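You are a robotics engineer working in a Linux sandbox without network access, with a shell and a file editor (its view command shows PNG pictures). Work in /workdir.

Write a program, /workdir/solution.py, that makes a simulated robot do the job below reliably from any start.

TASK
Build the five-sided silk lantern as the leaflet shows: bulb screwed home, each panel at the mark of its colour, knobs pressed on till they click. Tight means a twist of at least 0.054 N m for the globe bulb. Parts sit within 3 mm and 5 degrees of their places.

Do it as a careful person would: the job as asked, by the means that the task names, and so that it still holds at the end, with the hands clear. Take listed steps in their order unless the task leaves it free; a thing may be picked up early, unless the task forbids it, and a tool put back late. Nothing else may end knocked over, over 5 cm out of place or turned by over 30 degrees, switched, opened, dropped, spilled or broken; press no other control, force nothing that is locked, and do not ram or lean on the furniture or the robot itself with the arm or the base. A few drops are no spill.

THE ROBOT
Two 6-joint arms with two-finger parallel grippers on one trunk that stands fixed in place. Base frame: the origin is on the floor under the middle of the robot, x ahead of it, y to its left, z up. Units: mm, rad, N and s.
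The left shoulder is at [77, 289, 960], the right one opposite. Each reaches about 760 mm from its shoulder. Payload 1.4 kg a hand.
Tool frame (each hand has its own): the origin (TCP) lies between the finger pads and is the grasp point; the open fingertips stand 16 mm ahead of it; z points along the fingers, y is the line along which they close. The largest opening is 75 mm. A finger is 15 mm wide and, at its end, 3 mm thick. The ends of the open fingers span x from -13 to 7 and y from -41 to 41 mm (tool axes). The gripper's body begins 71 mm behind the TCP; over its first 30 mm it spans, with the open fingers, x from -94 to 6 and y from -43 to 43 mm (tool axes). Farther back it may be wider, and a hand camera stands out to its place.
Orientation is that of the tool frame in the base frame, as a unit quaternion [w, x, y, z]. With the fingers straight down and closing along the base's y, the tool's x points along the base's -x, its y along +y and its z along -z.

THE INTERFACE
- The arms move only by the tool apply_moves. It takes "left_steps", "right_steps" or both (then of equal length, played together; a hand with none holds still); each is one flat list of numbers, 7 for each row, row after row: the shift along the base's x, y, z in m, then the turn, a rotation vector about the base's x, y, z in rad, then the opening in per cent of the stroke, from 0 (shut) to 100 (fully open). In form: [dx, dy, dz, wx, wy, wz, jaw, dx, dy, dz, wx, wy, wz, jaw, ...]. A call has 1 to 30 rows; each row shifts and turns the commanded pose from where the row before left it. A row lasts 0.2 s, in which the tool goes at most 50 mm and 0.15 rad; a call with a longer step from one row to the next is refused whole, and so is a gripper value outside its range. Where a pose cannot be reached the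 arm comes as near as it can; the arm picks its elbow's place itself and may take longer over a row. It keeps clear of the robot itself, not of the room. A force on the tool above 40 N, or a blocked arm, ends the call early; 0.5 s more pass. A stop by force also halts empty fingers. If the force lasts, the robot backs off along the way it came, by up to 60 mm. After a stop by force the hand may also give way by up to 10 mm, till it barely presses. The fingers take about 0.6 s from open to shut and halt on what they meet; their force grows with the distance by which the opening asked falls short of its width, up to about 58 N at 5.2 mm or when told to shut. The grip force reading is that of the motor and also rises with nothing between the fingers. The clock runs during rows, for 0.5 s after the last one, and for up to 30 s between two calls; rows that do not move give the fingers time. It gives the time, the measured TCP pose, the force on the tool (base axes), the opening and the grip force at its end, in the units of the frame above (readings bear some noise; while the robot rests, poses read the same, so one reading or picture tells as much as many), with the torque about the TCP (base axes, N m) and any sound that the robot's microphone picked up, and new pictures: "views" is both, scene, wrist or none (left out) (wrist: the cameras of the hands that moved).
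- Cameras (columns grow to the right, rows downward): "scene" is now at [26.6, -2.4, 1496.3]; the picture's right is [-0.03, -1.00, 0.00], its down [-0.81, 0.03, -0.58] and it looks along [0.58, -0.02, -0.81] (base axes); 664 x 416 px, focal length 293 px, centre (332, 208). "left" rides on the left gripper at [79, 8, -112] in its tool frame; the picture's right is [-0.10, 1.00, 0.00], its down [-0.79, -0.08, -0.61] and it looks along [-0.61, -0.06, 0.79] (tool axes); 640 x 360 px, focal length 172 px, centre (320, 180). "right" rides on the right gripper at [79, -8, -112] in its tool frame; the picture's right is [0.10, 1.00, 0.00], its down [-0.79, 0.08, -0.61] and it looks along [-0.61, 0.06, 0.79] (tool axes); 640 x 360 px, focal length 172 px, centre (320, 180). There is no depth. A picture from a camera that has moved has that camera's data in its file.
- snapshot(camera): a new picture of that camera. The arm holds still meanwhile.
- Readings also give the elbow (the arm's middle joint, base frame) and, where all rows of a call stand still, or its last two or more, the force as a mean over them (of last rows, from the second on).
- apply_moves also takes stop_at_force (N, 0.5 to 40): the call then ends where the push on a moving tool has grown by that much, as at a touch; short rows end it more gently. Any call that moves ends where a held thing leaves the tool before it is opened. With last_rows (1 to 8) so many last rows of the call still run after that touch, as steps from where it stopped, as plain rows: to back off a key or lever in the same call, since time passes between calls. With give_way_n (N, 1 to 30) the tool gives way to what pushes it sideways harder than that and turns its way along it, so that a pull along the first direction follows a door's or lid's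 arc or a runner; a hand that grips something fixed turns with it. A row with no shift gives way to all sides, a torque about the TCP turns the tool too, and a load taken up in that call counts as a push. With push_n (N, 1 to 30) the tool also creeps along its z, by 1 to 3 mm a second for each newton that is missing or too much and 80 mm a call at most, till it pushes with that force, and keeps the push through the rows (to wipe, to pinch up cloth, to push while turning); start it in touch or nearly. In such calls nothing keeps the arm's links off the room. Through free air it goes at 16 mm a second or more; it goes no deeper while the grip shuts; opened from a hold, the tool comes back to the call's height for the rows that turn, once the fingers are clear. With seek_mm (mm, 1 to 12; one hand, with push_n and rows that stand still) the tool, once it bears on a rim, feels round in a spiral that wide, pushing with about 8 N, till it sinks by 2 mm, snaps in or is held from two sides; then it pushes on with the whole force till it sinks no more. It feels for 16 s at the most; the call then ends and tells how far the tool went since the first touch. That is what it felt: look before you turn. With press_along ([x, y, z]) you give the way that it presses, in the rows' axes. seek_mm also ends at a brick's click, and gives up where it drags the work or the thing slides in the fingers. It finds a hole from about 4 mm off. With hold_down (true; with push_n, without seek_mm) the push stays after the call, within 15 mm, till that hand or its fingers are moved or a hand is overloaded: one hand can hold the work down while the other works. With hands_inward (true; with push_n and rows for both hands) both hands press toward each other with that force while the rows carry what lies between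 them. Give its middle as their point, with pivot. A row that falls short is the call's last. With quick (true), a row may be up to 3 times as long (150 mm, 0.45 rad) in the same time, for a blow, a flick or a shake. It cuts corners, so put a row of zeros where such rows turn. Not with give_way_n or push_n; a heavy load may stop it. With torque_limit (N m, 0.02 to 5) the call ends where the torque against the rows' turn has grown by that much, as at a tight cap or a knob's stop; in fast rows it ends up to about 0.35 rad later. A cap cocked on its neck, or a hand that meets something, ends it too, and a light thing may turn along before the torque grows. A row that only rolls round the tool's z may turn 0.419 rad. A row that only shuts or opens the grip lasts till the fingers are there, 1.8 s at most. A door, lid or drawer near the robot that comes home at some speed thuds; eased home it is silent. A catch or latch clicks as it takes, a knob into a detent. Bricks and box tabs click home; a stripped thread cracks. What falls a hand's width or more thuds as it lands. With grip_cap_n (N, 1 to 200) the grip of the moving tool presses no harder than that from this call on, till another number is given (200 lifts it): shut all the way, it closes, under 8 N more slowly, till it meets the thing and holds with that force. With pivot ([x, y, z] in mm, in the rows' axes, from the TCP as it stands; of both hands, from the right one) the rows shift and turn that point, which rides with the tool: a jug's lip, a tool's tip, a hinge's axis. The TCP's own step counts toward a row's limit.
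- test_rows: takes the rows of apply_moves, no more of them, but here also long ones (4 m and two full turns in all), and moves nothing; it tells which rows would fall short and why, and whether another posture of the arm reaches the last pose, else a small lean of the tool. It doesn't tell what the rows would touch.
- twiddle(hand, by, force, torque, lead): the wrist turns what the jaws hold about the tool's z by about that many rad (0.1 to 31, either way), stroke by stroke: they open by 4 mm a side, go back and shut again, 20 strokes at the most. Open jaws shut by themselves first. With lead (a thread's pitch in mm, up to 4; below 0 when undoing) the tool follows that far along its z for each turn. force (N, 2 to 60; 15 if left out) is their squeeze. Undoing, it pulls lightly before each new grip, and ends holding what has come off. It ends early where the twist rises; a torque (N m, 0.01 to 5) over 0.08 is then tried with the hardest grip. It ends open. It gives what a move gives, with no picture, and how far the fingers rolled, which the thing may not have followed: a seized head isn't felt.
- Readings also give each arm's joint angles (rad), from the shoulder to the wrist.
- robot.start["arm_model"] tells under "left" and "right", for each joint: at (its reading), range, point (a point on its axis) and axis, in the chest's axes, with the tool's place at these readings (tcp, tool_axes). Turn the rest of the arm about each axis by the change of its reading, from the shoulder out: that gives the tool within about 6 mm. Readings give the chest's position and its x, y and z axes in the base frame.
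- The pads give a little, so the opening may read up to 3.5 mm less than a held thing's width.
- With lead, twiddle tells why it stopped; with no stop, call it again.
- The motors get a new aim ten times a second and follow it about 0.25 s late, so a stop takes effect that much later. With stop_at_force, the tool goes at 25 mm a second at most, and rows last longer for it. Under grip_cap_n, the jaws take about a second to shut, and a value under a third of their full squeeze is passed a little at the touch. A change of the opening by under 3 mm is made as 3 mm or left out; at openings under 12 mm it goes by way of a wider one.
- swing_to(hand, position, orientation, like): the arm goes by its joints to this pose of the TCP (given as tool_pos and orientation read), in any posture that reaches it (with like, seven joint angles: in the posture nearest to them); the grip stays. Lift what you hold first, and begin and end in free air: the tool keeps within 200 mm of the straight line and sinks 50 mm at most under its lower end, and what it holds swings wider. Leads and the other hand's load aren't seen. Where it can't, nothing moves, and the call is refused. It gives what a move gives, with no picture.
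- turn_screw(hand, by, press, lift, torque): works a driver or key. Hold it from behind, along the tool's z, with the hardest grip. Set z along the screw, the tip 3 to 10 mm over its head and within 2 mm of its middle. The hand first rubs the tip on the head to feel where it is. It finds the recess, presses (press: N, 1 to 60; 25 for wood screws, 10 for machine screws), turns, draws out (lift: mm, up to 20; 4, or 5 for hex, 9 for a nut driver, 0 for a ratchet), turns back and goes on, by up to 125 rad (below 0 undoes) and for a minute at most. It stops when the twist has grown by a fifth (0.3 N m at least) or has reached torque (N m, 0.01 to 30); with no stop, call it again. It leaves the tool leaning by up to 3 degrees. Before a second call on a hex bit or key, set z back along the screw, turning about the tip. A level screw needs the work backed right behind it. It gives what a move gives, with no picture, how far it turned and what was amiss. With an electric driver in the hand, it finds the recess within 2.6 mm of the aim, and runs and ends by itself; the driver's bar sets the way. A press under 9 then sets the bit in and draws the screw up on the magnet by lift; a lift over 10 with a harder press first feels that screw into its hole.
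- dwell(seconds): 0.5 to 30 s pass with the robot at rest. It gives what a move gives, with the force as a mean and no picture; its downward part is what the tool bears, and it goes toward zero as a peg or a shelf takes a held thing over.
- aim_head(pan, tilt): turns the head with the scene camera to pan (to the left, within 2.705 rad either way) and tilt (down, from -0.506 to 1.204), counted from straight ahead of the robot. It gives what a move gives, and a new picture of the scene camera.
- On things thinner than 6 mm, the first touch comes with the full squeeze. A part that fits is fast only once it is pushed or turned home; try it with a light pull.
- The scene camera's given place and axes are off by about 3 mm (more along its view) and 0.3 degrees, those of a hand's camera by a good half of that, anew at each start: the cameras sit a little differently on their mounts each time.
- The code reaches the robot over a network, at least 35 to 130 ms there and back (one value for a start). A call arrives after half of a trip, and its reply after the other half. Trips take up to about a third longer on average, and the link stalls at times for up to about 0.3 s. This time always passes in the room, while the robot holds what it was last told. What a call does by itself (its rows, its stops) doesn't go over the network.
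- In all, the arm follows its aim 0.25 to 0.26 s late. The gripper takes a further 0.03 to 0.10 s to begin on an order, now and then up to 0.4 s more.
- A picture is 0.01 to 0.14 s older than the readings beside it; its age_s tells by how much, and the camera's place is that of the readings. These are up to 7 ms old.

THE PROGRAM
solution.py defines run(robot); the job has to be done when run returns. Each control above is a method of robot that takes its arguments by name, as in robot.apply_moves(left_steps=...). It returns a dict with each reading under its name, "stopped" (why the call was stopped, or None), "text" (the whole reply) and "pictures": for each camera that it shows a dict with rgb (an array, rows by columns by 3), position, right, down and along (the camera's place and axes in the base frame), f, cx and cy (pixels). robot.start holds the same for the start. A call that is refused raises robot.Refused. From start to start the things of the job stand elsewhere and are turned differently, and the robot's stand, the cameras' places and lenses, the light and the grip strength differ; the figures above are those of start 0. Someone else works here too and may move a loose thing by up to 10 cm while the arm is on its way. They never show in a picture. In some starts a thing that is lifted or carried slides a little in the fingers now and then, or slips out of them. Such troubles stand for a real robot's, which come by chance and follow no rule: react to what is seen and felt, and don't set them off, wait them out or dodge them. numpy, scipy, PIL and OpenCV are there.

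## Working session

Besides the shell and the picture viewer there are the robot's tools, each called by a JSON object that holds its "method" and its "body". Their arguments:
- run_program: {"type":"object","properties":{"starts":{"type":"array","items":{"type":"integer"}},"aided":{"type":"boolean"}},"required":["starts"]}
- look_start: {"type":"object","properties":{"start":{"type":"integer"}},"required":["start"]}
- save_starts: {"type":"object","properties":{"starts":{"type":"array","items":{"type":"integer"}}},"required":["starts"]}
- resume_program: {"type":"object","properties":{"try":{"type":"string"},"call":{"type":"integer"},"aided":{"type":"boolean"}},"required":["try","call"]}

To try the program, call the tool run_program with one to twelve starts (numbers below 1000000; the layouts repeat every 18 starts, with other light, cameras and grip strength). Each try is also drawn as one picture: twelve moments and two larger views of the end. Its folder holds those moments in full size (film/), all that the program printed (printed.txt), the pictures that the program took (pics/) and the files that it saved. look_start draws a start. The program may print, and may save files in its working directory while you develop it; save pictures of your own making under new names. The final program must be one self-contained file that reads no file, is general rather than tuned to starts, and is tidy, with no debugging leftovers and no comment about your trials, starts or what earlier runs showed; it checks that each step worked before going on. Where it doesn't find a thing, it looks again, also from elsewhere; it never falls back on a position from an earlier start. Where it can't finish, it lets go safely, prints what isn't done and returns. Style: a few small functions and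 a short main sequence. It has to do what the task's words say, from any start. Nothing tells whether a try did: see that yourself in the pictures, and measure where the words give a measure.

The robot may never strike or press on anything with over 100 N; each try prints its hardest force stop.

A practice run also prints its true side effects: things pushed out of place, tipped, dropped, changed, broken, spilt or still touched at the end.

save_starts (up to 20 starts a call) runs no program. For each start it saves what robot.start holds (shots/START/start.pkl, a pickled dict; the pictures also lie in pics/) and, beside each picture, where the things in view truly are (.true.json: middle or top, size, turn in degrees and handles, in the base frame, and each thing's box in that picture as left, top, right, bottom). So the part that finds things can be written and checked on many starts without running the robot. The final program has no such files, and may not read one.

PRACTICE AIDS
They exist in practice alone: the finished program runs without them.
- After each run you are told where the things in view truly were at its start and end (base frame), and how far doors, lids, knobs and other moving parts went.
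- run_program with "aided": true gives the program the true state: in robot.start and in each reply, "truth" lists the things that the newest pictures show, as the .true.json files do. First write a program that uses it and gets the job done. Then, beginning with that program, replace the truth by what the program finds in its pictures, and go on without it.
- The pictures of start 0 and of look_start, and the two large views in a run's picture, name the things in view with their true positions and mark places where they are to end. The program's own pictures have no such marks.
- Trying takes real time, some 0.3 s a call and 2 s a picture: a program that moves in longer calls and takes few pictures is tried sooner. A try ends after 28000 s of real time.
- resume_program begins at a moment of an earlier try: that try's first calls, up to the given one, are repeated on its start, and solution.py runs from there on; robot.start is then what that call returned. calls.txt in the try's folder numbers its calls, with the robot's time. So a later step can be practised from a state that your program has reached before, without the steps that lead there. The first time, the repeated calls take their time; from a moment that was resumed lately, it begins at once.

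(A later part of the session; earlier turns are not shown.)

```bash
cd /workdir; cat src/p5*.py src/p6*.py src/p7*.py
```

```text
# ---------------------------------------------------------------- the room, and ways through it

# Balls that cover an arm: the link that carries each, its centre there and its radius.
ARM_BALLS = np.array([[2, 120, 0, 60, 40], [2, 185, 0, 60, 40], [3, 0, 0, 0, 42], [4, 35, 0, 0, 34], [4, -20, 0, 0, 34],
                      [6, -44, 0, -135, 38], [6, 35, 0, -122, 26], [6, 84, 0, -120, 28],
                      *[[6, x, y, -92, 24] for x in (-74, -44, -14) for y in (-28, 28)]])
# Sections of a finger: height in the tool frame, thickness, and where its back edge is.
FINGER = ((14.5, 3, -6), (8, 4.5, -9), (0, 6, -14), (-10, 8.5, -21), (-20, 12, -32), (-32, 17, -45), (-48, 23, -62))
# The robot keeps these wider balls off its trunk.
GUARD_BALLS = np.array([[3, 0, 0, 0, 50], [4, -15, 0, 0, 34], [6, 83, 0, -118, 30],
                        *[[6, x, sign * y, z, r] for sign in (-1, 1)
                          for x, y, z, r in ((-11, 39, -49, 34), (-70, 31, -65, 42), (0, 22, 14, 18))]])
TRUNK = Shape().body(box_corners((-300, 160), (-430, 430), (600, 860)))
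for y in (-300, 300):
    TRUNK.body(np.r_[polygon(12, 58, 800), polygon(12, 58, 1015)] + [60, y, 0])


# How far a thing may be from where it is thought to be: mm and degrees, along and about its own level axes.
FIRM, LOOSE, SEATED = (0.7, 0.7, 0.05, 0.02, 0.02, 0.4), (4, 4, 0.1, 0.05, 0.05, 2), (0.7, 0.7, 1.0, 1.2, 1.2, 0.5)
DRAGGED, ANY_SLIP = (4, 4, 2, 2.5, 2.5, 12), (4, 1.5, 4, 0.7, 3, 0.7)


class Thing:
    """Something in the room. It may stand on another thing; a part also has a kind, and is seated once built in."""

    def __init__(self, name, shape, pose, play=LOOSE, kind=None, on=None):
        self.name, self.shape, self.pose, self.play, self.kind, self.on = name, shape, pose, play, kind, on
        self.seated, self.clarity, self.blanks = False, 0.0, []

    def doubt(self, play=None):
        return spread(play or self.play, upright(self.pose[:3, 3], heading(self.pose[:3, 1]) - math.pi / 2))


def arm_balls(opening, load=()):
    """Balls that cover an arm with its fingers, and the points of a load in the tool frame."""
    fingers = [[6, x, sign * (opening + thick) / 2, z, thick / 2]
               for z, thick, back in FINGER for x in np.linspace(back, 6 - thick / 2, 3) for sign in (-1, 1)]
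    return np.array([*ARM_BALLS, *fingers, *[[6, *point, 2] for point in load]])


def carried(arm, postures, balls, offsets):
    """Centres and radii of an arm's balls in these postures."""
    frames = np.stack(links(arm.side, postures + offsets[:6]), -3)[..., balls[:, 0].astype(int), :3, :]
    return np.einsum("...ij,...j", frames, np.c_[balls[:, 1:4], np.ones(len(balls))]) + offsets[6:], balls[:, 4]


def bulk(arm):
    """The room that an arm takes up, and needs for going down."""
    centres, radii = carried(arm, arm.q, arm_balls(arm.opening), arm.offsets)
    points = np.vstack([centres + (radii[:, None] + 10) * way for way in (*np.eye(3), *-np.eye(3))])
    return Thing("arm", Shape().body(np.r_[points, points - 140 * UP]), np.eye(4))


class Room:
    """The two arms, of which one works while the other is parked or looks on, the loose things and the furniture."""

    def __init__(self, robot):
        self.robot, self.things, self.furniture = robot, [], []
        self.left, self.right = self.arms = Arm(robot, "left"), Arm(robot, "right")
        self.parked, self.watched, self.doubt = set(), None, np.zeros((24, 24))

    def other(self, arm):
        return self.left if arm is self.right else self.right

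    def add(self, *details, **more):
        self.things.append(Thing(*details, **more))
        return self.things[-1]

    def family(self, thing):
        return [thing] + [rider for other in self.things if other.on is thing for rider in self.family(other)]

    def whole(self, thing, members=None):
        return Group(*[(member.shape, inv(thing.pose) @ member.pose) for member in members or self.family(thing)])

    def move(self, thing, pose):
        change = pose @ inv(thing.pose)
        for member in self.family(thing):
            member.pose = change @ member.pose

    def solids(self, *but):
        """What may block a camera's view: the things and the hands."""
        hands = [gripper_shape(arm.opening + 1).solids(arm.pose, 1.0) for arm in self.arms]
        return sum([thing.shape.solids(thing.pose, 0.7) for thing in self.things if thing not in but] + hands, [])

    def see(self, arm, thing, play=None):
        """Find a thing near its place in the hand's picture; a Kalman filter shares the surprise between it and the arms."""
        if play or thing is not self.watched:
            self.watched, self.doubt = thing, block_diag(self.doubt[:18, :18], thing.doubt(play))
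        self.doubt += block_diag(np.diag(np.r_[self.left.drift, self.right.drift]), 0.04 * thing.doubt())
        self.left.drift[:] = self.right.drift[:] = 0
        shows = np.hstack([-each.sway(thing.pose[:3, 3]) * (each is arm) for each in self.arms] + [np.eye(6)])
        firm = [member for member in self.family(thing) if member is thing or member.play[3] < 2.5]
        total, before = shows @ self.doubt @ shows.T, arm.pose
        fit = locate(arm.look(), self.solids(*firm), self.whole(thing, firm), thing.pose, total)
        if fit.good:
            gain = self.doubt @ shows.T @ np.linalg.inv(total)
            for each, change in zip(self.arms, np.split(gain[:18] @ twist_to(thing.pose, fit.pose), 2)):
                each.correct(change)
            self.doubt -= gain @ (total - fit.covariance) @ gain.T
            self.move(thing, arm.pose @ inv(before) @ fit.pose)
        return fit.good

    def see_held(self, arm, looker, slip):
        """Follow the held part's pose in the fingers; a jump is believed only where it suits the picture much better."""
        part = arm.held
        task, doubt = (looker.look(), self.solids(part), part.shape, part.pose), spread(slip, arm.pose, part.pose)
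        fit = max(Fit(*task, doubt / 12, reaches=(2.5, 2, 1.5)), locate(*task, doubt, tries=3),
                  key=lambda fit: fit.share - 0.04 * min(np.linalg.norm(twist_to(fit.pose, part.pose)), 3))
        if fit.share > 0.35:
            part.pose, arm.hold = fit.pose, inv(arm.pose) @ fit.pose
            arm.hold_doubt = np.linalg.inv(fit.information + np.linalg.inv(spread(ANY_SLIP, arm.pose, part.pose)))
        return fit.share > 0.35

    def clearance(self, arm, postures, opening, load=(), but=(), also=()):
        """For each posture, the gap between the arm and all else; the fingertips may come down to the table."""
        centres, radii = carried(arm, postures, arm_balls(opening, load), arm.offsets)
        gaps = centres[..., 2] - TABLE + np.where(radii < 4, 12, 0)
        for thing in (*self.things, *self.furniture, *also):
            if thing not in but and thing is not arm.held:
                gaps = np.minimum(gaps, thing.shape.distance(thing.pose, centres))
        guards, widths = carried(arm, postures, GUARD_BALLS, np.zeros(9))
        return np.minimum((gaps - radii).min(-1), (TRUNK.distance(np.eye(4), guards) - widths).min(-1))

    def cost(self, arm, tools, opening, care=4.0, **obstacles):
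        """How awkward tool poses are: leaning, near a joint's limit or near things; infinite where impossible."""
        postures = arm.posture(tools)
        cost = 1 + tools[..., 2, 2] + (0.06 / np.maximum(leeway(postures) - 0.05, 1e-6)) ** 2
        fair = cost < 6
        if fair.any():
            cost[fair] += (care / np.maximum(self.clearance(arm, postures[fair], opening, **obstacles), 1e-6)) ** 2
        return np.where(cost < 12, cost, np.inf)

    def route(self, arm, goal, margin):
        """Postures that lead to the goal posture past everything, from a roadmap that is checked as needed."""
        load = place(arm.hold, arm.held.shape.filling()) if arm.held else ()
        opening = max(arm.opening, 0 if arm.held else arm.jaw)
        also, ends = [bulk(other) for other in self.arms if other is not arm and other.name not in self.parked], np.array([arm.q, goal])
        at_ends = self.clearance(arm, ends, opening, load, also=also) - 1.5

        def free(postures):
            allowed = (at_ends + 2.5 * margin * np.abs(postures[:, None] - ends).max(-1)).min(1)
            return self.clearance(arm, postures, opening, load, also=also) > np.minimum(allowed, margin)

        random, nodes = np.random.default_rng(0), ends
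        blocked = set()
        for scatter in (0.0, 0.12, 0.25, 0.4, 0.6):
            fresh = ends[0] + random.uniform(-0.1, 1.1, (150, 1)) * (goal - ends[0]) + random.normal(0, scatter, (150, 6))
            fresh = fresh[leeway(fresh) > 0.05][:150 * (scatter > 0)]
            nodes = np.r_[nodes, fresh[free(fresh)]] if len(fresh) else nodes
            lengths = np.linalg.norm((nodes[:, None] - nodes) * [1, 1, 1, 0.5, 0.5, 0.25], axis=2) + 0.15
            for _ in range(80):
                for a, b in blocked:
                    lengths[a, b] = lengths[b, a] = np.inf
                before, path = dijkstra(lengths, indices=1, return_predecessors=True)[1], [0]
                while path[-1] != 1 and before[path[-1]] >= 0:
                    path.append(before[path[-1]])
                if path[-1] != 1:
                    break
                bad = [(a, b) for a, b in zip(path, path[1:])
                       if not free(np.linspace(nodes[a], nodes[b], int(lengths[a, b] / 0.025))).all()]
                if not bad:
                    return nodes[path[1:]]
                blocked.update(bad)
        return None

    def go(self, arm, pose, jaw=None):
        """Take the tool to a pose in free air, with the other arm out of the way."""
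        self.park(self.other(arm))
        self.travel(arm, pose, jaw)

    def park(self, arm):
        if arm.name not in self.parked:
            self.travel(arm, hand_pose((225, 470 * arm.side, 990), 0))
            self.parked.add(arm.name)

    def travel(self, arm, pose, jaw=None):
        arm.jaw, arm.way_out, goal = arm.jaw if jaw is None else jaw, None, arm.posture(pose)
        if arm.adrift:
            arm.swing(arm.q)
        for margin in (16.0, 8.0) if leeway(goal) > 0 else ():
            path = self.route(arm, goal, margin)
            if path is not None:
                self.parked.discard(arm.name)
                return arm.follow([q for q in path for _ in range(2)][:-1])
        raise Setback("no way for the %s arm" % arm.name)


# ---------------------------------------------------------------- finding the parts

AWAY = upright((5000, 0, TABLE))
CLEAR = {"base": 0.25, "ring": 0.35, "panel rack": 0.05, "post rack": 0.12, "bulb": 0.25, "holder": 0.12, "knob": 0.5}


def stock(room):
    """Enter all the things of the job, as yet far away."""
    room.base = room.add("base", BASE, AWAY, FIRM, BASES)
    room.ring = room.add("ring", RING, AWAY, kind=RINGS)
    rack = room.add("panel rack", PANEL_RACK, AWAY)
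    room.panels = [room.add("panel", PANELS["silk"], AWAY @ slot, (0.5, 1, 0.3, 3, 0.2, 1), SILKS, rack) for slot in PANEL_SLOTS]
    rack = room.add("post rack", POST_RACK, AWAY)
    room.posts = [room.add("post", POST, AWAY @ bore, (1, 1, 0.3, 2, 2, 1), POSTS, rack) for bore in POST_BORES]
    room.bulb = room.add("bulb", BULB, AWAY @ LYING_BULB, (5, 5, 0.2, 0.1, 0.5, 8), BULBS)
    room.holder = room.add("holder", HOLDER, AWAY)
    room.knobs = [room.add("knob", KNOB, AWAY, kind=KNOBS) for _ in range(5)]


def missing(room):
    return [thing for thing in room.things if thing.on is None and thing.pose[0, 3] > 2000]


def head_picture(room, pan=0.0, tilt=1.0):
    for arm in room.arms:
        room.park(arm)
    return Picture(room.robot.aim_head(pan=pan, tilt=tilt)["pictures"]["scene"])


def best_fit(picture, shape, poses, others=()):
    """The best pose near any of these, and how clearly the shape shows there."""
    found = []
    for pose in poses:
        fit = locate(picture, others, shape, pose, spread((5, 5, 0.1, 0.05, 0.05, 4)), 0.7, 2)
        outline = shape.outline(fit.pose, picture.eye, others)
        found.append((fit.pose, fit.share * scores(picture, outline, fit.pose[:3, 3], np.zeros((1, 6)), (1.5, 2.5))[0]))
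    return max(found, key=lambda pair: pair[1])


def find_table(room, picture):
    """Find the leaflet, and from it the table's corner and the furniture."""
    cells = [upright((x, y, TABLE), rad(yaw)) for x in range(350, 900, 100) for y in range(50, 750, 100)
             for yaw in range(-18, 19, 6)]
    leaflet, _ = best_fit(picture, LEAFLET, scan(picture, LEAFLET, cells, 10)[:4])
    room.table = locate(picture, (), TABLE_TOP, leaflet @ shift(-342, 25), spread((12, 15, 0.1, 0.05, 0.05, 2))).pose
    room.furniture += [Thing("leaflet", LEAFLET_STAND, leaflet), Thing("furniture", furniture_shape(), room.table)]


def table_gaps(room, points, but=()):
    """How far points on the table are from its edges and from other things."""
    x, y, _ = np.moveaxis(place(inv(room.table), points), -1, 0)
    gaps = [thing.shape.distance(thing.pose, points + 8 * UP) for thing in room.things + room.furniture if thing not in but]
    return np.min([*gaps, x + 22, 18 - y], 0)


def spot(room, thing, picture):
    """Search the free part of the work place for a thing, but for places where a hand has looked in vain."""
    def allowed(cell, shifts):
        points = place(cell, np.mean(thing.shape.corners, 0)) * [1, 1, 0] + TABLE * UP + shifts
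        fresh = [np.linalg.norm(points - blank, axis=1) > 15 for blank in thing.blanks]
        return np.all([table_gaps(room, points, room.family(thing)) > 12, *fresh], 0)

    rest = shift(*-thing.pose[:2, 3]) @ thing.pose
    yaws = range(0, 360, 12) if rest[2, 2] < 0.9 else [0] if thing.shape in (KNOB, HOLDER) else range(-35, 36, 7)
    shape, others = room.whole(thing), room.solids(*room.family(thing))
    cells = [upright(place(room.table, (x, y, -TABLE)), rad(yaw)) @ rest
             for x in range(30, 400, 100) for y in range(-30, -1000, -100) for yaw in yaws]
    step = 4 if np.ptp(thing.shape.corners) < 100 else 8
    pose, thing.clarity = best_fit(picture, shape, scan(picture, shape, cells, step, others, allowed)[:5], others)
    if thing.clarity > CLEAR[thing.name]:
        room.move(thing, pose)
    return thing.clarity > CLEAR[thing.name]


def colour_votes(picture, patches):
    """How much each patch of points looks like each of the five colours."""
    pixels = picture.pixels(np.array(patches))
    return np.array([picture.likeness(LAYER[colour], pixels).mean(1) for colour in COLOURS]).T


def matched(votes):
    return [COLOURS[k] for k in linear_sum_assignment(np.sqrt(votes), maximize=True)[1]]


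def survey(room):
    picture = head_picture(room)
    find_table(room, picture)
    stock(room)
    for thing in missing(room):
        spot(room, thing, picture)


# ---------------------------------------------------------------- choosing an arm and a grasp

STAND_OFF, HOVER, DETOUR = 55.0, 28.0, 2.5
Move = namedtuple("Move", "cost arm grasp start end")


def holding_costs(room, arm, part, poses, grasps, lift):
    """How awkward it is to take or leave a part, for each of its poses and each grasp."""
    kind, tools = part.kind, poses[:, None] @ grasps
    costs = np.zeros(tools.shape[:2])
    yielding = [panel for panel in room.panels if kind is SILKS and not panel.seated]
    for poses, opening, most in ((raised(tools, lift), kind.width, np.inf), (tools, kind.opening, np.inf),
                                 (tools, kind.width, np.inf), (tools @ shift(z=-STAND_OFF), kind.opening, np.inf),
                                 (raised(tools, lift + 20), kind.width, 3.0)):
        fair = np.isfinite(costs)
        costs[fair] += np.minimum(room.cost(arm, poses[fair], opening, but=[part, *yielding]), most) / 4
    return costs


def best_move(room, part, start, ends, entry=0.0):
    """The least awkward way to take a part from its pose to one of the ends in one grasp, or in the one it is held in."""
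    moves, kind, holders = [], part.kind, [arm for arm in room.arms if arm.held is part]
    ends = (np.reshape(ends, (-1, 1, 4, 4)) @ kind.turns).reshape(-1, 4, 4)
    for arm in holders or room.arms:
        grasps = inv(arm.hold)[None] if holders else kind.grasps
        picks = np.zeros((1, 1)) if holders else holding_costs(room, arm, part, start @ kind.turns, grasps, kind.lift)
        puts = holding_costs(room, arm, part, ends, grasps, entry + 8)
        costs = picks.min(0) + puts.min(0)
        k = costs.argmin()
        moves.append(Move(costs[k], arm, grasps[k], start @ kind.turns[picks[:, k].argmin()], ends[puts[:, k].argmin()]))
    return min(moves, key=lambda move: move.cost)


def stops(room, part):
    """Poses in which a part can be left to be taken anew: turned where it stands, or where both arms reach it."""
    if part.on:
        return [part.pose @ turn(2, rad(angle)) for angle in (-90, -60, 60, 90) if part.kind is POSTS]
    points = box_corners(range(230, 520, 20), range(-160, 300, 20), [TABLE])
    points = points[table_gaps(room, points, [part]) > np.ptp(part.shape.corners) / 2 + 25]
    points = sorted(points, key=lambda point: np.linalg.norm(point - shoulder(-1)))[:6:3]
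    rest = shift(*-part.pose[:3, 3] * [1, 1, 0]) @ part.pose
    middle = place(rest, np.mean(part.shape.corners, 0))
    return [upright((*point[:2], 0), rad(yaw)) @ shift(*-middle[:2]) @ rest
            for point in points for yaw in range(0, 360, 60 if part.kind is BULBS else 360)]


def next_move(room, part, seats):
    """The move to a seat if one grasp will do, else the move to a stop on the way."""
    direct = best_move(room, part, part.pose, seats, part.kind.entry)
    ways = [(direct.cost, direct)]
    for stop in stops(room, part) if direct.cost > DETOUR + 1 else []:
        first = best_move(room, part, part.pose, stop)
        ways.append((DETOUR + first.cost + best_move(room, part, stop, seats, part.kind.entry).cost, first))
    cost, move = min(ways, key=lambda way: way[0])
    if cost == np.inf:
        raise Setback("no grasp takes the %s to its place" % part.name)
    return move, move is direct


def work_place(room):
    """Where the base can be slid to so that the right arm reaches all its sides and the left all its corners."""
    here = room.base.pose[:3, 3]
    points = np.r_[[here], box_corners(range(280, 560, 8), range(-220, 120, 8), [TABLE])]
    right, left = (np.linalg.norm(points[:, :2] - shoulder(side)[:2], axis=1) for side in (-1, 1))
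    costs = np.maximum(right - 345, 0) + 0.7 * np.maximum(left - 510, 0) + 0.1 * np.linalg.norm(points - here, axis=1)
    for point in points[costs.argsort()]:
        facing = heading(shoulder(-1) - point) - heading(room.base.pose[:3, 0])
        swing = min((wrapped(facing + rad(angle), FIFTH) for angle in (-27, 27)), key=abs)
        poses = [nudged(room.base.pose, share * np.r_[point - here, 0, 0, swing]) for share in (0.4, 0.7, 1.0)]
        rim = place(np.array(poses), np.vstack([np.linspace(*polygon(5, 106)[[k - 1, k]], 9) for k in range(5)]))
        if np.all(table_gaps(room, rim, [room.base]).min(1) > [4, 8, 12]):
            return poses[-1]
    return room.base.pose
```

```bash
cd /workdir; cat src/p8*.py src/p9*.py
```

```text
# ---------------------------------------------------------------- handling the parts

SPOTS = box_corners(np.arange(-5, 5.1, 0.5), np.arange(-5, 5.1, 0.5), [0])


def sight(room, arm, thing, play=None):
    if not room.see(arm, thing, play):
        raise Setback("the %s is not where it was" % thing.name, thing)


def view(room, arm, point, distance, yaws=range(0, 360, 15)):
    """Take a hand to where its camera looks down on a point."""
    tools = hand_poses(point, yaws, range(0, 41, 10)) @ shift(z=-distance)
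    room.go(arm, tools[room.cost(arm, tools, arm.opening, 20.0).argmin()])


def look_on(room, arm):
    """A hand sees a tall part only end on: bring the other one to where it sees the part's side, and what lies below."""
    other, frame = room.other(arm), upright(arm.held.pose[:3, 3], heading(arm.pose[:3, 1]) - math.pi / 2)
    angles, downs, distances = box_corners(np.radians([*range(-45, 46, 15), *range(135, 226, 15)]), (0.2, 0.6), (190, 240)).T
    eyes = place(frame, np.c_[np.sin(angles), np.cos(angles), downs] * (distances / np.hypot(1, downs))[:, None])
    tools = hand_poses((0, 0, 0), range(0, 360, 15), range(0, 51, 10))
    tools = np.array([shift(*eye) for eye in eyes])[:, None] @ tools @ shift(*-other.mount[:3, 3])
    points = place(inv(tools), place(frame, box_corners((-45, 0, 45), [0], (-110, -40, 30, 110))))
    ahead = place(inv(other.mount), points)
    blocked = hidden(points.reshape(-1, 3), other.mount[:3, 3], gripper_shape(other.opening).solids(np.eye(4), 3))
    seen = np.all(np.abs(ahead[..., :2]) < ahead[..., 2:] * [1.6, 0.95], -1) & ~blocked.reshape(points.shape[:-1])
    costs = 8 * (1 - seen.mean(-1)) + (2 * np.sin(angles) ** 2 + distances / 100)[:, None]
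    fair = seen.mean(-1) > 0.7
    costs = costs[fair] + room.cost(other, tools[fair], other.opening, 30.0, also=[bulk(arm)])
    for k in costs.argsort()[:min(3, np.isfinite(costs).sum())]:
        if room.route(other, other.posture(tools[fair][k]), 16.0) is not None:
            return room.travel(other, tools[fair][k])


def close_in(room, arm, part, grasp):
    """Bring the open hand to a grasp, given in the part's frame, looking at the part on the way."""
    room.go(arm, part.pose @ grasp @ shift(z=-STAND_OFF), part.kind.opening)
    arm.way_out = arm.pose
    for distance in (38.0, 0.0):
        if part.on:
            sight(room, arm, part.on)
        if part.kind is SILKS:
            room.see(arm, part)
        else:
            sight(room, arm, part)
        goal = part.pose @ grasp @ shift(z=-distance)
        arm.glide(goal, 12 if distance else 6)
        arm.settle(goal, 1.5 if distance else 1.0)


def take(room, part, move):
    arm, kind = move.arm, part.kind
    part.pose = move.start
    close_in(room, arm, part, move.grasp)
    error = twist_to(np.eye(4), inv(part.pose @ move.grasp) @ arm.pose)
    arm.grip(0, grip_cap_n=kind.squeeze)
    arm.held, arm.hold = part, inv(move.grasp @ nudged(np.eye(4), error * [1, 0, 1, 0, 1, 0]))
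    if not arm.grips:
        arm.held = None
        raise Setback("the fingers missed the %s" % part.name)
    arm.way_out = raised(arm.pose, kind.entry + 8 if part.play is SEATED else kind.lift)


def let_go(arm, kind):
    arm.held, arm.way_out = None, arm.pose @ shift(z=-STAND_OFF)
    arm.grip(kind.opening)
    arm.withdraw()


def check_hold(room, arm):
    if not (arm.grips and room.see_held(arm, arm, arm.held.kind.slip)):
        raise Setback("the %s slipped" % arm.held.name)


def take_aim(room, arm, host):
    """See afresh where the host is and how the part sits in the fingers, with the other hand's camera too if it looks on."""
    other = room.other(arm)
    if host:
        sight(room, arm, host)
    if other.name not in room.parked:
        other.picture = None
        if room.see(other, host):
            room.see_held(arm, other, ANY_SLIP)
    check_hold(room, arm)


def height(arm, seat):
    return arm.held.pose[2, 3] - seat[2, 3]


def feel_tip(arm, seat):
    """The held part's tip rests on its seat's rim: correct the part's pose in the way that the picture left open."""
    part = arm.held.pose
    rates = np.r_[UP, np.cross(part[:3, 2] * arm.held.kind.tip, UP)]
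    leaning = arm.hold_doubt @ rates
    gap = np.clip(arm.held.kind.entry - height(arm, seat), -3, 3)
    arm.held.pose = nudged(part, 0.8 * gap * leaning / (rates @ leaning))
    arm.hold = inv(arm.pose) @ arm.held.pose


def peck(arm, seat, belief):
    """Set the held part's tip down where its way in most likely is; if it doesn't go in there, that grows less likely."""
    kind = arm.held.kind
    goal = seat @ shift(*SPOTS[belief.argmax()] + kind.entry * UP) @ inv(arm.hold)
    arm.settle(goal, 0.6, place(arm.hold, kind.tip * UP), 7, True)
    arm.dip(height(arm, seat) - kind.entry + 2)
    arm.dip(6)
    if height(arm, seat) < kind.entry - 4.5:
        return True
    feel_tip(arm, seat)
    landing = place(inv(seat) @ arm.held.pose, kind.tip * UP)
    belief *= 1 - 0.85 * np.exp(-((SPOTS - landing)[:, :2] ** 2).sum(1) / 1.5)
    arm.dip(height(arm, seat) - kind.entry - 3)
    return False


def sink(arm, seat):
    """Lower the held part all the way into its seat, stirring where it catches."""
    catches = 0
    while catches < 3 and np.linalg.norm(twist_to(seat, arm.held.pose)[:2]) < 7:
        before = height(arm, seat)
        arm.glide(raised(seat, max(before - 30, -2)) @ inv(arm.hold), 6)
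        if height(arm, seat) < 2 or before - 2 < height(arm, seat) < 5:
            return True
        if height(arm, seat) > before - 2:
            arm.stir(raised(seat, before) @ inv(arm.hold), np.zeros(3), 3, rad(2), 4)
            catches += 1
    return False


def enter(room, arm, host, at, hover):
    """Peck at the seat until the held part goes in; after every few pecks in vain, rise and take a better aim."""
    kind, across = arm.held.kind, (inv(host.pose @ at) @ arm.pose)[:3, 1]
    belief = np.exp(-((SPOTS ** 2).sum(1) + (SPOTS @ across) ** 2) / 7)
    for attempt in range(5):
        arm.way_out = raised(host.pose @ at, kind.entry + 6) @ inv(arm.hold)
        arm.glide(arm.way_out, 6)
        if arm.force[2] < 3.0:
            take_aim(room, arm, host)
            if any(peck(arm, host.pose @ at, belief) for _ in range(3)) and sink(arm, host.pose @ at):
                return
        arm.withdraw()
        arm.glide(hover(), 8)
        if (kind is SILKS or kind is POSTS) and room.other(arm).name in room.parked:
            look_on(room, arm)
            belief = belief ** 0.3
        take_aim(room, arm, host)
        arm.settle(hover(), 1.5)
    raise Setback("the %s does not go in" % arm.held.name)


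def put(room, arm, host, at, entry):
    """Carry the held part to a pose in the host's frame, or in the room's if there is no host, and set it in."""
    def tool(up, aside=0.0):
        return raised((host.pose if host else np.eye(4)) @ at, entry + up) @ shift(y=aside) @ inv(arm.hold)

    arm.withdraw()
    arm.held.on = None
    check_hold(room, arm)
    hovers = [(HOVER, 0), *itertools.product((HOVER, 19, 10), (-22, 22))]
    best = np.argmin(room.cost(arm, np.array([tool(*hover) for hover in hovers]), arm.opening) + [0, 1, 1, 2, 2, 3, 3])
    room.go(arm, tool(*hovers[best]))
    take_aim(room, arm, host)
    arm.settle(tool(*hovers[best]), 1.5)
    if host:
        enter(room, arm, host, at, lambda: tool(*hovers[best]))
    else:
        sink(arm, at)


def swivel(arm, end):
    """Turn the held part where it stands."""
    arm.glide(raised(end, 1.5) @ inv(arm.hold), 20)
    arm.settle(raised(end, 1.5) @ inv(arm.hold), 1.0)


def bring(room, part, host, seats):
    """Take a part to the handiest of these seats on the host, leaving it on the way if need be; the hand keeps hold of it."""
    for _ in range(3):
        move, direct = next_move(room, part, host.pose @ seats)
        arm, at = move.arm, inv(host.pose) @ move.end
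        if not arm.held:
            take(room, part, move)
        if direct:
            put(room, arm, host, at, part.kind.entry)
            return arm, at
        if part.on:
            swivel(arm, move.end)
        else:
            put(room, arm, None, move.end, 0.0)
        let_go(arm, part.kind)
    raise Setback("the %s cannot be taken to its place" % part.name)


def nestle(arm):
    arm.bear(3.0)
    arm.bear(0.0)


def press(arm):
    """Press the held knob down harder and harder until it clicks."""
    for push in range(8, 37, 4):
        arm.bear(push)
        if "click" in arm.reply["text"]:
            return arm.bear(0.0)
    arm.bear(0.0)
    raise Setback("the knob does not click")


def build_in(room, part, host, seats, finish=nestle):
    """Set a part into one of the seats, let go of it, and see that it stays there."""
    arm, at = bring(room, part, host, np.array(seats))
    finish(arm)
    let_go(arm, part.kind)
    part.on, part.play = host, SEATED
    sight(room, arm, room.base)
    part.pose = host.pose @ at
    seen = room.see(arm, part) or part.kind is SILKS
    if not seen or np.linalg.norm(twist_to(host.pose @ at, part.pose).reshape(2, 3) / [[3.0], [rad(5)]], axis=1).max() > 1:
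        raise Setback("the %s is not home" % part.name)
    part.pose, part.seated = host.pose @ at, True


# ---------------------------------------------------------------- the steps of the leaflet

def get_bearings(room):
    """Let each hand look at the base, which shows how far off its readings are, and read the colours of the marks."""
    votes, patch = 0, box_corners(range(-12, 13, 4), (-14, -12, -10), [0])
    for arm in room.arms:
        view(room, arm, place(room.base.pose, DECK * UP), 130)
        sight(room, arm, room.base)
        votes += colour_votes(arm.look(), [place(room.base.pose @ side(k), patch) for k in range(5)])
    room.marks = matched(votes)


def slide_base(room):
    """Slide the base by its socket to where both arms can work on it; the hand has to lead it, as it lags behind."""
    base = room.base
    goal = lead = work_place(room)

    def placed():
        return np.abs(twist_to(base.pose, goal) / [9, 9, 99, 1, 1, rad(5)]).max() < 1

    if placed():
        return
    _, arm, grasp, _, _ = best_move(room, base, base.pose, goal)
    close_in(room, arm, base, grasp)
    arm.grip(0, grip_cap_n=BASES.squeeze)
    for _ in range(5):
        hold, arm.way_out = inv(arm.pose) @ base.pose, lead @ grasp @ shift(z=-STAND_OFF)
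        arm.glide(lead @ grasp, 8, push=-5.0)
        base.pose = set_down(arm.pose @ hold)
        room.see(arm, base, DRAGGED)
        if placed():
            break
        lead = nudged(lead, twist_to(base.pose, goal).clip(*np.outer((-1, 1), [8, 8, 0, 0, 0, 0.3])))
    arm.bear(0.0)
    let_go(arm, BASES)
    sight(room, arm, base, DRAGGED)
    base.pose = set_down(base.pose)
    sight(room, arm, base, LOOSE)


def set_bulb(room):
    build_in(room, room.bulb, room.base, [shift(z=BULB_CAUGHT)])


def screw_bulb(room):
    """Turn the bulb stroke by stroke, with a grip so light that it slips before the thread could strip."""
    bulb, arm = room.bulb, room.right
    middle = heading(bulb.pose[:3, 3] - shoulder(arm.side))

    def tool(angle):
        return hand_pose(place(room.base.pose, (BULB_CAUGHT - 2 + GLOBE_HEIGHT) * UP), middle + rad(angle))

    room.go(arm, raised(tool(0), STAND_OFF), BULBS.opening)
    sight(room, arm, room.base)
    arm.way_out = arm.pose
    arm.glide(tool(0), 8)
    for stroke in range(8):
        arm.follow([arm.posture(tool(angle)) for angle in range(-80 * (stroke > 0), 81, 16)])
        arm.settle(tool(80), 1.0)
        arm.grip(0, grip_cap_n=8 if stroke < 6 else 12)
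        twists = []
        for angle in range(80, -80, -16):
            arm.follow([arm.posture(tool(angle - part)) for part in (5, 11, 16)], rest=2)
            twists.append(arm.twist)
            if len(twists) > 1 and min(twists[-2:]) > 0.09:
                let_go(arm, BULBS)
                bulb.pose = room.base.pose @ shift(z=BULB_HOME)
                return sight(room, arm, bulb)
        arm.grip(BULBS.opening)
    raise Setback("the bulb does not get tight")


def vacant(room, host, seats):
    taken = [thing.pose[:3, 3] for thing in room.things if thing.seated]
    return [at for at in seats if np.linalg.norm(taken - (host.pose @ at)[:3, 3], axis=1).min() > 6]


def set_post(room):
    """Set the next post of the rack into the farthest empty hole."""
    holes = vacant(room, room.base, [corner(k) for k in range(5)])
    farthest = max(holes, key=lambda at: np.linalg.norm((room.base.pose @ at)[:3, 3] - shoulder(-1)))
    build_in(room, next(post for post in room.posts if not post.seated), room.base, [farthest])


def read_colours(room):
    rack, arm = room.panels[0].on, room.right
    yaw = round(math.degrees(heading(rack.pose[:3, 0])))
    view(room, arm, place(rack.pose, (0, 0, 110)), 70, yaw + np.array([-50, -40, -30, 30, 40, 50]))
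    sight(room, arm, rack)
    for panel in room.panels:
        room.see(arm, panel)
    patch = box_corners(range(-32, 33, 4), [0], (100, 104, 108))
    votes = colour_votes(arm.look(), [place(panel.pose, patch) for panel in room.panels])
    for panel, colour in zip(room.panels, matched(votes)):
        panel.name, panel.shape = colour + " panel", PANELS[colour]


def set_panel(room):
    panel = next(panel for panel in room.panels if not panel.seated)
    build_in(room, panel, room.base, [side(room.marks.index(panel.name.split()[0]))])


def set_ring(room):
    build_in(room, room.ring, room.base, [shift(z=DECK + POST_HEIGHT)])


def set_knob(room):
    """Press the knob that has most room round it on the pin that suits it best."""
    def space(knob):
        return (knob in [arm.held for arm in room.arms], knob not in missing(room),
                table_gaps(room, knob.pose[None, :3, 3], [knob])[0])

    knob = max((knob for knob in room.knobs if not knob.seated), key=space)
    if knob in missing(room):
        search(room, knob)
    pins = vacant(room, room.ring, [shift(*point) for point in polygon(5, HOLE_RADIUS, RING_HEIGHT)])
    build_in(room, knob, room.ring, pins, press)


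# ---------------------------------------------------------------- setbacks, and the main sequence

def search(room, thing):
    """Look for a thing with the head, and then with the hands from several places over the table."""
    if spot(room, thing, head_picture(room)):
        return
    for x, y in ((230, 180), (230, 0), (380, 250), (230, -180), (380, -100), (330, -380)):
        arm = room.left if y >= 0 else room.right
        view(room, arm, (x, y, TABLE), 170)
        if spot(room, thing, arm.look()):
            return
    raise Setback("the %s is nowhere to be seen" % thing.name)


def back_off(room):
    """Take the hands out of what they were at, and note what they have lost."""
    for arm in room.arms:
        if arm.adrift:
            arm.swing(arm.q)
        if arm.held and not arm.grips:
            arm.held.on, arm.held.pose, arm.held = None, AWAY, None
        if arm.name not in room.parked:
            arm.grip(arm.jaw if arm.held else max(arm.jaw, arm.opening + 12))
            arm.withdraw()


def persist(room, step):
    """Do a step; after a setback, back off, find anew what was astray and try again."""
    astray = None
    for attempt in range(TRIES):
        try:
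            if attempt:
                back_off(room)
            if astray and astray.on is None:
                search(room, astray)
            return step(room)
        except Setback as setback:
            if attempt == TRIES - 1:
                raise
            print("Trying again, as", setback)
            astray = setback.astray


TRIES = 4
STEPS = [get_bearings, slide_base, set_bulb, screw_bulb, *[set_post] * 5, read_colours, *[set_panel] * 5, set_ring, *[set_knob] * 5]
```

```bash
cd /workdir; cat dev/x0.py dev/e17.py dev/st.py dev/ov.py dev/mk.sh dev/ed.py; cat dev/dry.py
```

```text
# ---- experiment helpers
import sys,pickle,io,base64,zlib,time,traceback
np.set_printoptions(precision=1,suppress=True,linewidth=200)
LOG=[]; CUR={}
DEG=np.array([1,1,1,57.3,57.3,57.3])
def fmt(v): return '['+' '.join('%.1f'%x for x in v)+']'
TXT=[]
def say(*a,loud=False):
    TXT.append(' '.join(map(str,(CUR['robot'].n,*a))))
    if loud: print(TXT[-1][:200] if 'Traceback' not in TXT[-1] else TXT[-1])
class Rec:
    """robot wrapper that logs"""
    def __init__(s,robot): s._r=robot; s.start=robot.start; s.Refused=robot.Refused; s.n=0; s.truth=robot.start.get('truth'); LOG.append(dict(robot.start,call='start',n=0)); CUR['robot']=s
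    def __getattr__(s,k):
        f=getattr(s._r,k)
        def g(**kw):
            r=f(**kw); s.n+=1
            if r.get('truth'): s.truth=r['truth']
            e=dict(r,call=k,n=s.n,kw={a:b for a,b in kw.items() if 'steps' not in a})
            e['pictures']={c:dict(p,rgb=cv2.imencode('.png',np.asarray(p['rgb'],np.uint8))[1]) for c,p in r['pictures'].items()}
            LOG.append(e)
            extra=[l for l in r['text'].split('\n') if l and not l.startswith(('time','left_','right_','chest','head','left joints','right joints','stops so far'))]
            if r.get('stopped') or (extra and k not in('snapshot','aim_head')): say('  [%s]'%k,r.get('stopped') or '',*extra,loud=True)
            return r
        return g
def things(T,name): return [t for t in T or [] if name in t['name']]
def truth_base(t): return upright(t['centre'],rad(t['yaw']+90))@shift(-10.13,0,-30)
def save(): pickle.dump(LOG,open('log.pkl','wb')); open('say.txt','w').write('\n'.join(TXT)+'\n')
def guard(f):
    def run(robot):
        try: f(Rec(robot))
        except Setback as e: say('SETBACK',e,[f.name for f in traceback.extract_tb(e.__traceback__) if f.name not in('g','run')],loud=True)
        except Exception: say(traceback.format_exc()[-1000:],loud=True)
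        finally: save()
    return run
_locate=locate; _fi=Fit.__init__
def _fi2(s,*a,**k): _fi(s,*a,**k); CUR.setdefault('fits',[]).append(s); del CUR['fits'][:-8]
Fit.__init__=_fi2
def locate(pic,oth,shape,expected,cov,*a,**k):
    f=_locate(pic,oth,shape,expected,cov,*a,**k); CUR['fit']=(f,[(pic,oth)],shape,expected); CUR['cov']=cov; return f
_pi=Picture.__init__
def _pi2(s,data):
    _pi(s,data); s.entry=next((r for r in reversed(LOG) if r['pictures']),None)
Picture.__init__=_pi2
def _logfit(tag,own=None):
    f,views,shape,E=CUR['fit']; names={id(v):k for k,v in _named().items()}
    for pic,oth in views:
        e=pic.entry
        e.setdefault('fits',[]).append((tag,pic.pixels(shape.outline(f.pose,pic.eye,oth)[0]),pic.pixels(shape.outline(E,pic.eye,oth)[0]))); e['cam']=pic.pose.copy()
        e.setdefault('refit',[]).append(dict(tag=tag,members=[(names.get(id(m)),at) for m,at in getattr(shape,'members',[(shape,np.eye(4))])],E=E,cov=CUR['cov'],others=[o.astype(np.float32) for o in oth],cam=pic.pose.copy(),pose=f.pose,share=f.share,count=f.count,mates=[p.entry['n'] for p,_ in views]))
    d=twist_to(E,f.pose) if own is None else twist_to(inv(own)@E,inv(own)@f.pose)
    say('   ',tag,'%d/%.2f'%(f.count,f.share),fmt(d*DEG),'' if f.good else 'BAD')
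_see,_held=Room.see,Room.see_held
def see(s,arm,thing,*a,**k):
    r=_see(s,arm,thing,*a,**k); _logfit(arm.name[0]+' see '+thing.name); return r
def see_held(s,arm,looker,*a,**k):
    CUR['fits']=[]; r=_held(s,arm,looker,*a,**k)
    if r: CUR['fit']=(min(CUR['fits'],key=lambda f:np.abs(f.pose-arm.pose@arm.hold).sum()),*CUR['fit'][1:])
    _logfit(looker.name[0]+' held '+arm.held.name,arm.pose); return r
Room.see,Room.see_held=see,see_held
def wrap(name,before=None,after=None,owner=None):
    f=getattr(owner,name) if owner else globals()[name]
    def g(*a,**k):
        if before: before(*a,**k)
        r=f(*a,**k)
        if after: after(r,*a,**k)
        return r
    setattr(owner,name,g) if owner else globals().__setitem__(name,g)
lean=lambda P: round(math.degrees(math.acos(np.clip(-P[2,2],-1,1))))
wrap('take',lambda room,part,m: say('TAKE',part.name,m.arm.name,'cost %.1f'%m.cost,'lean',lean(m.start@m.grasp),lean(m.end@m.grasp),fmt(m.start[:3,3])),lambda r,room,part,m: say('  gripped',m.arm.opening,fmt(twist_to(inv(m.grasp),m.arm.hold)*DEG),'F',fmt(m.arm.force)))
def relp(arm,seat,tag):
    t=twist_to(np.eye(4),inv(seat)@arm.pose@arm.hold)*DEG; say('  ',tag,fmt(t),'F',fmt(seat[:3,:3].T@arm.force),'o',arm.opening); return t[2]
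wrap('enter',lambda room,arm,host,at,*a: CUR.__setitem__('seat',lambda: host.pose@at))
def _rel(tag): return lambda r,arm,*a,**k: relp(arm,CUR['seat'](),tag) if arm.held and CUR.get('seat') is not None else None
wrap('glide',None,_rel('glide'),Arm); wrap('stir',None,_rel('STIR'),Arm); wrap('bear',None,_rel('bear'),Arm); wrap('dip',None,_rel('dip'),Arm); wrap('settle',None,_rel('settle'),Arm)
wrap('let_go',lambda *a,**k: CUR.__setitem__('seat',None))
_follow=Arm.follow
def follow(s,postures,push=0.0,**k):
    q0,a0=s.q,s.aim
    try: _follow(s,postures,push,**k)
    finally: LOG[-1]['follow']=dict(arm=s.name,q0=q0,aim0=a0,goal=np.array(postures),aim=s.aim,q=s.q,push=push,force=s.force,held=s.held and s.held.name)
Arm.follow=follow
def _named():
    out={k:v for k,v in globals().items() if isinstance(v,(Shape,Kind))}
    for k,v in list(globals().items()):
        if isinstance(v,dict) and k.isupper() and k!='CUR': out.update({(k,c):s for c,s in v.items() if isinstance(s,Shape)})
    return out
def checkpoint(room,tag):
    names={id(v):k for k,v in _named().items()}; names[id(room.robot)]='robot'
    if LOG[-1]['call']=='snapshot': room.left.read(room.robot.dwell(seconds=0.5))
    class P(pickle.Pickler):
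        def persistent_id(s,o):
            if isinstance(o,type) and o.__name__ in globals() and globals()[o.__name__] is o and o.__module__==Room.__module__: return ('class',o.__name__)
            if isinstance(o,dict) and 'pictures' in o: return 'reply'
            if isinstance(o,Picture): return 'none'
            return names.get(id(o))
    buf=io.BytesIO(); P(buf).dump(room); LOG[-1].setdefault('ck',{})[tag]=(room.robot.n,base64.b85encode(zlib.compress(buf.getvalue()))); say('CHECKPOINT',tag)
def restore(robot):
    named=_named(); named.update(robot=robot,reply=robot.start,none=None)
    class U(pickle.Unpickler):
        def persistent_load(s,k): return globals()[k[1]] if k[0]=='class' else named[k]
    robot.n=STATE[0]; LOG[0]['n']=robot.n
    return U(io.BytesIO(zlib.decompress(base64.b85decode(STATE[1])))).load()
def report(room,key):
    T=room.robot.truth; b=things(T,'base')
    if not b: return
    B=truth_base(b[0])
    say('   truth',*['%s %s y%d t%s;'%(t['name'].split()[0 if 'panel' in t['name'] else -1],fmt(place(inv(B),np.array(t['centre']))),wrapped(t['yaw']-b[0]['yaw']-90,360),t.get('tilt')) for t in things(T,key) if np.linalg.norm(np.array(t['centre'][:2])-B[:2,3])<110])

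_print=print
def print(*a):
    e=sys.exc_info()[1]
    if a[0]=='Trying again, as': say('SETBACK',e,[f.name for f in traceback.extract_tb(e.__traceback__) if f.name not in('g','run','persist')])
    _print(*[str(x)[:150] if a[0]=='Trying again, as' else x for x in a])
_travel=Room.travel
def travel(s,arm,pose,jaw=None):
    try: _travel(s,arm,pose,jaw)
    except Setback as e:
        if 'no way' in str(e): g=arm.posture(pose); say('NOWAY',fmt(arm.q*57.3),fmt(g*57.3),'leeway %.2f'%leeway(g),fmt(s.clearance(arm,np.array([arm.q,g]),arm.opening,place(arm.hold,arm.held.shape.filling()) if arm.held else ())))
        raise
Room.travel=travel
wrap('look_on',None,lambda r,room,arm: say('  witness at',fmt(place(inv(arm.held.pose)@room.other(arm).pose,room.other(arm).mount[:3,3])),'lean',lean(room.other(arm).pose)))
@guard
def run(robot):
    if 'STATE' in globals(): room=restore(robot)
    else: room=Room(robot); survey(room); room.done=0; say([(t.name,round(t.clarity,2)) for t in room.things if t.on is None]); checkpoint(room,'survey')
    for k in range(room.done,len(STEPS)):
        f=STEPS[k]; persist(room,f); room.done=k+1; report(room,f.__name__.split('_')[1]); checkpoint(room,'s%d'%k)
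        if f in (get_bearings,read_colours): say(room.marks,[p.name for p in room.panels])
    say('ALL DONE',loud=True)
import sys,glob,re
# st.py run: per-part summary
for d in sorted(glob.glob('/workdir/runs/%03d_start*'%int(sys.argv[1])),key=lambda d:int(d.split('start')[1])):
    out=[]; cur=None
    for l in open(d+'/say.txt'):
        w=l.split()
        if len(w)<2: continue
        if w[1]=='TAKE': cur=[(w[2][:2] if w[3]!='panel' else w[2][0].upper())+('L' if 'left' in w else ''),0,'']; out.append(cur)
        elif cur is None: continue
        elif w[1]=='dip' and prev=='settle': cur[1]+=1
        elif w[1]=='STIR': cur[2]+='s'
        elif w[1]=='witness': cur[2]+='w'
        elif w[1]=='SETBACK': cur[2]+='!(%s@%s)'%(l.split('SETBACK')[1].split('[')[0].strip()[:50],w[0])
        elif w[1] in('ALL',): cur[2]+=' DONE'
        prev=w[1]
    print(d.split('start')[1]+':',' '.join('%s%s%s'%(a,b or '',c) for a,b,c in out),'| calls',l.split()[0])
from util import *
# ov.py run[:start] cols scale box|- call[n|e]...   n: no overlay, e: expected too
Lg=load(sys.argv[1]); box=None if sys.argv[4]=='-' else [int(x) for x in sys.argv[4].split(',')]; sc=int(sys.argv[3]); ims=[]
for c in sys.argv[5:]:
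    r=[r for r in Lg if r.get('n',0)<=int(c.rstrip('ne')) and r['pictures']][-1]; rgb=cv2.imdecode(list(r['pictures'].values())[0]['rgb'],1)
    im=cv2.resize((255*(rgb[:,:,::-1]/255.)**.75).astype(np.uint8),None,fx=sc,fy=sc,interpolation=cv2.INTER_CUBIC)
    for k,(n,px,ex) in enumerate(r.get('fits',[]) if 'n' not in c else []):
        for P,col in ([(ex,(255,255,255))] if 'e' in c else [])+[(px,[(0,255,0),(0,0,255),(255,255,0),(255,0,255)][k%4])]:
            for u in P:
                if np.all(np.abs(u)<5000): cv2.circle(im,tuple(((u+.5)*sc*8-4).astype(int)),6,col,-1,cv2.LINE_AA,3)
    if box: im=im[box[1]*sc:box[3]*sc,box[0]*sc:box[2]*sc].copy()
    cv2.putText(im,str(r['n']),(5,15),0,.5,(0,255,255)); ims.append(im)
sheet(ims,int(sys.argv[2]))
#!/bin/bash
# mk.sh eN [run tag]
cd /workdir; cat src/p*.py dev/x0.py dev/$1.py > solution.py
if [ -n "$2" ]; then python - "$2" "$3" >> solution.py <<'PY'
import sys,pickle,glob
n,_,st=sys.argv[1].partition(':')
for r in pickle.load(open(glob.glob(f'/workdir/runs/{int(n):03d}_start{st or "*"}/log.pkl')[0],'rb')):
    if sys.argv[2] in r.get('ck',{}): s=r['ck'][sys.argv[2]]
print('STATE=',repr(s)); print('resume at call',s[0],file=sys.stderr)
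PY
fi
python -c "import ast;ast.parse(open('solution.py').read())"
def sub(f,a,b):
    import glob
    f=glob.glob('/workdir/src/%s*'%f)[0] if '/' not in f else f
    s=open(f).read(); assert s.count(a)==1,(f,a,s.count(a)); open(f,'w').write(s.replace(a,b))
# dry.py S..: whole job on an ideal kinematic robot, vision stubbed; checks logic and planning
from a33 import *
import util,traceback
class Dry:
    Refused=KeyError
    def __init__(s,room,start):
        s.room,s.start,s.n,s.turns=room,start,0,0; s.q={}; s.cmd={}; s.op={'left':75.,'right':75.}; s.worst=(99,'')
        for a in room.arms: s.q[a.name]=a.q.copy(); s.cmd[a.name]=forward(a.side,a.q)
    def reply(s,**more):
        s.n+=1; r=dict(stopped=None,text='click',pictures=s.start['pictures'])
        for a in s.room.arms:
            q=s.q[a.name]; r.update({a.name+'_joint angles':np.insert(q,2,0),a.name+'_tool_pos':forward(a.side,q)[:3,3],a.name+'_opening':s.op[a.name],a.name+'_wrist_force':[0,0,0],a.name+'_wrist_torque':[0,0,.2*(s.turns>4)]})
        return r
    def apply_moves(s,**k):
        for a in s.room.arms:
            for row in np.reshape(k.get(a.name+'_steps',[]),(-1,7)):
                s.cmd[a.name]=nudged(s.cmd[a.name],row[:6]*[1e3,1e3,1e3,1,1,1]); aim=inverse(a.side,s.cmd[a.name])
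                s.q[a.name]=np.clip(s.q[a.name],aim-.8*SLACK[1],aim-.8*SLACK[0]); s.op[a.name]=row[6]*.75
                if row[6]==0:
                    t=min((t for t in s.room.things if t.kind),key=lambda t:t.shape.distance(t.pose,(a.pose@shift(z=8))[None,:3,3])[0]) if not a.held else a.held
                    s.op[a.name]=t.kind.width
        if k.get('grip_cap_n')==8: s.turns+=1
        return s.reply()
    def swing_to(s,hand,like,**k):
        a=getattr(s.room,hand); s.q[hand]=np.delete(like,2); s.cmd[hand]=forward(a.side,s.q[hand]); return s.reply()
    def snapshot(s,**k): return s.reply()
    def aim_head(s,**k): return s.reply()
def desc(m):
    l=lambda P: '%d'%round(math.degrees(math.acos(np.clip(-(P@m.grasp)[2,2],-1,1))))
    return '%s%.1f(%s>%s)'%(m.arm.name[0],m.cost,l(m.start),l(m.end))
def held(s,arm,*a): arm.hold_doubt=np.eye(6); return True
Room.see=lambda *a,**k: True; Room.see_held=held
_take=util.take; OUT=[]
def take(room,part,m): OUT.append(part.name[:2]+':'+desc(m)); _take(room,part,m)
util.take=take
if __name__=='__main__':
  for s in map(int,sys.argv[1:]):
    t=time.time(); room=saved_room(s); marks=room.marks; names=[p.name.split()[0] for p in room.panels]; d=Dry(room,room.robot.start); room.robot=room.left.robot=room.right.robot=d; room.parked=set(); OUT.clear()
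    for p in room.panels: p.play=(0.5,1,0.3,3,0.2,1)
    ans=[marks,names]; util.matched=lambda v: ans.pop(0)
    for f in STEPS:
        try: f(room)
        except Setback as e: OUT.append('!!%s %s'%(e,[f.name for f in traceback.extract_tb(e.__traceback__)][1:])); break
    print(s,*OUT,'calls',d.n,'%ds'%(time.time()-t),flush=True)
```

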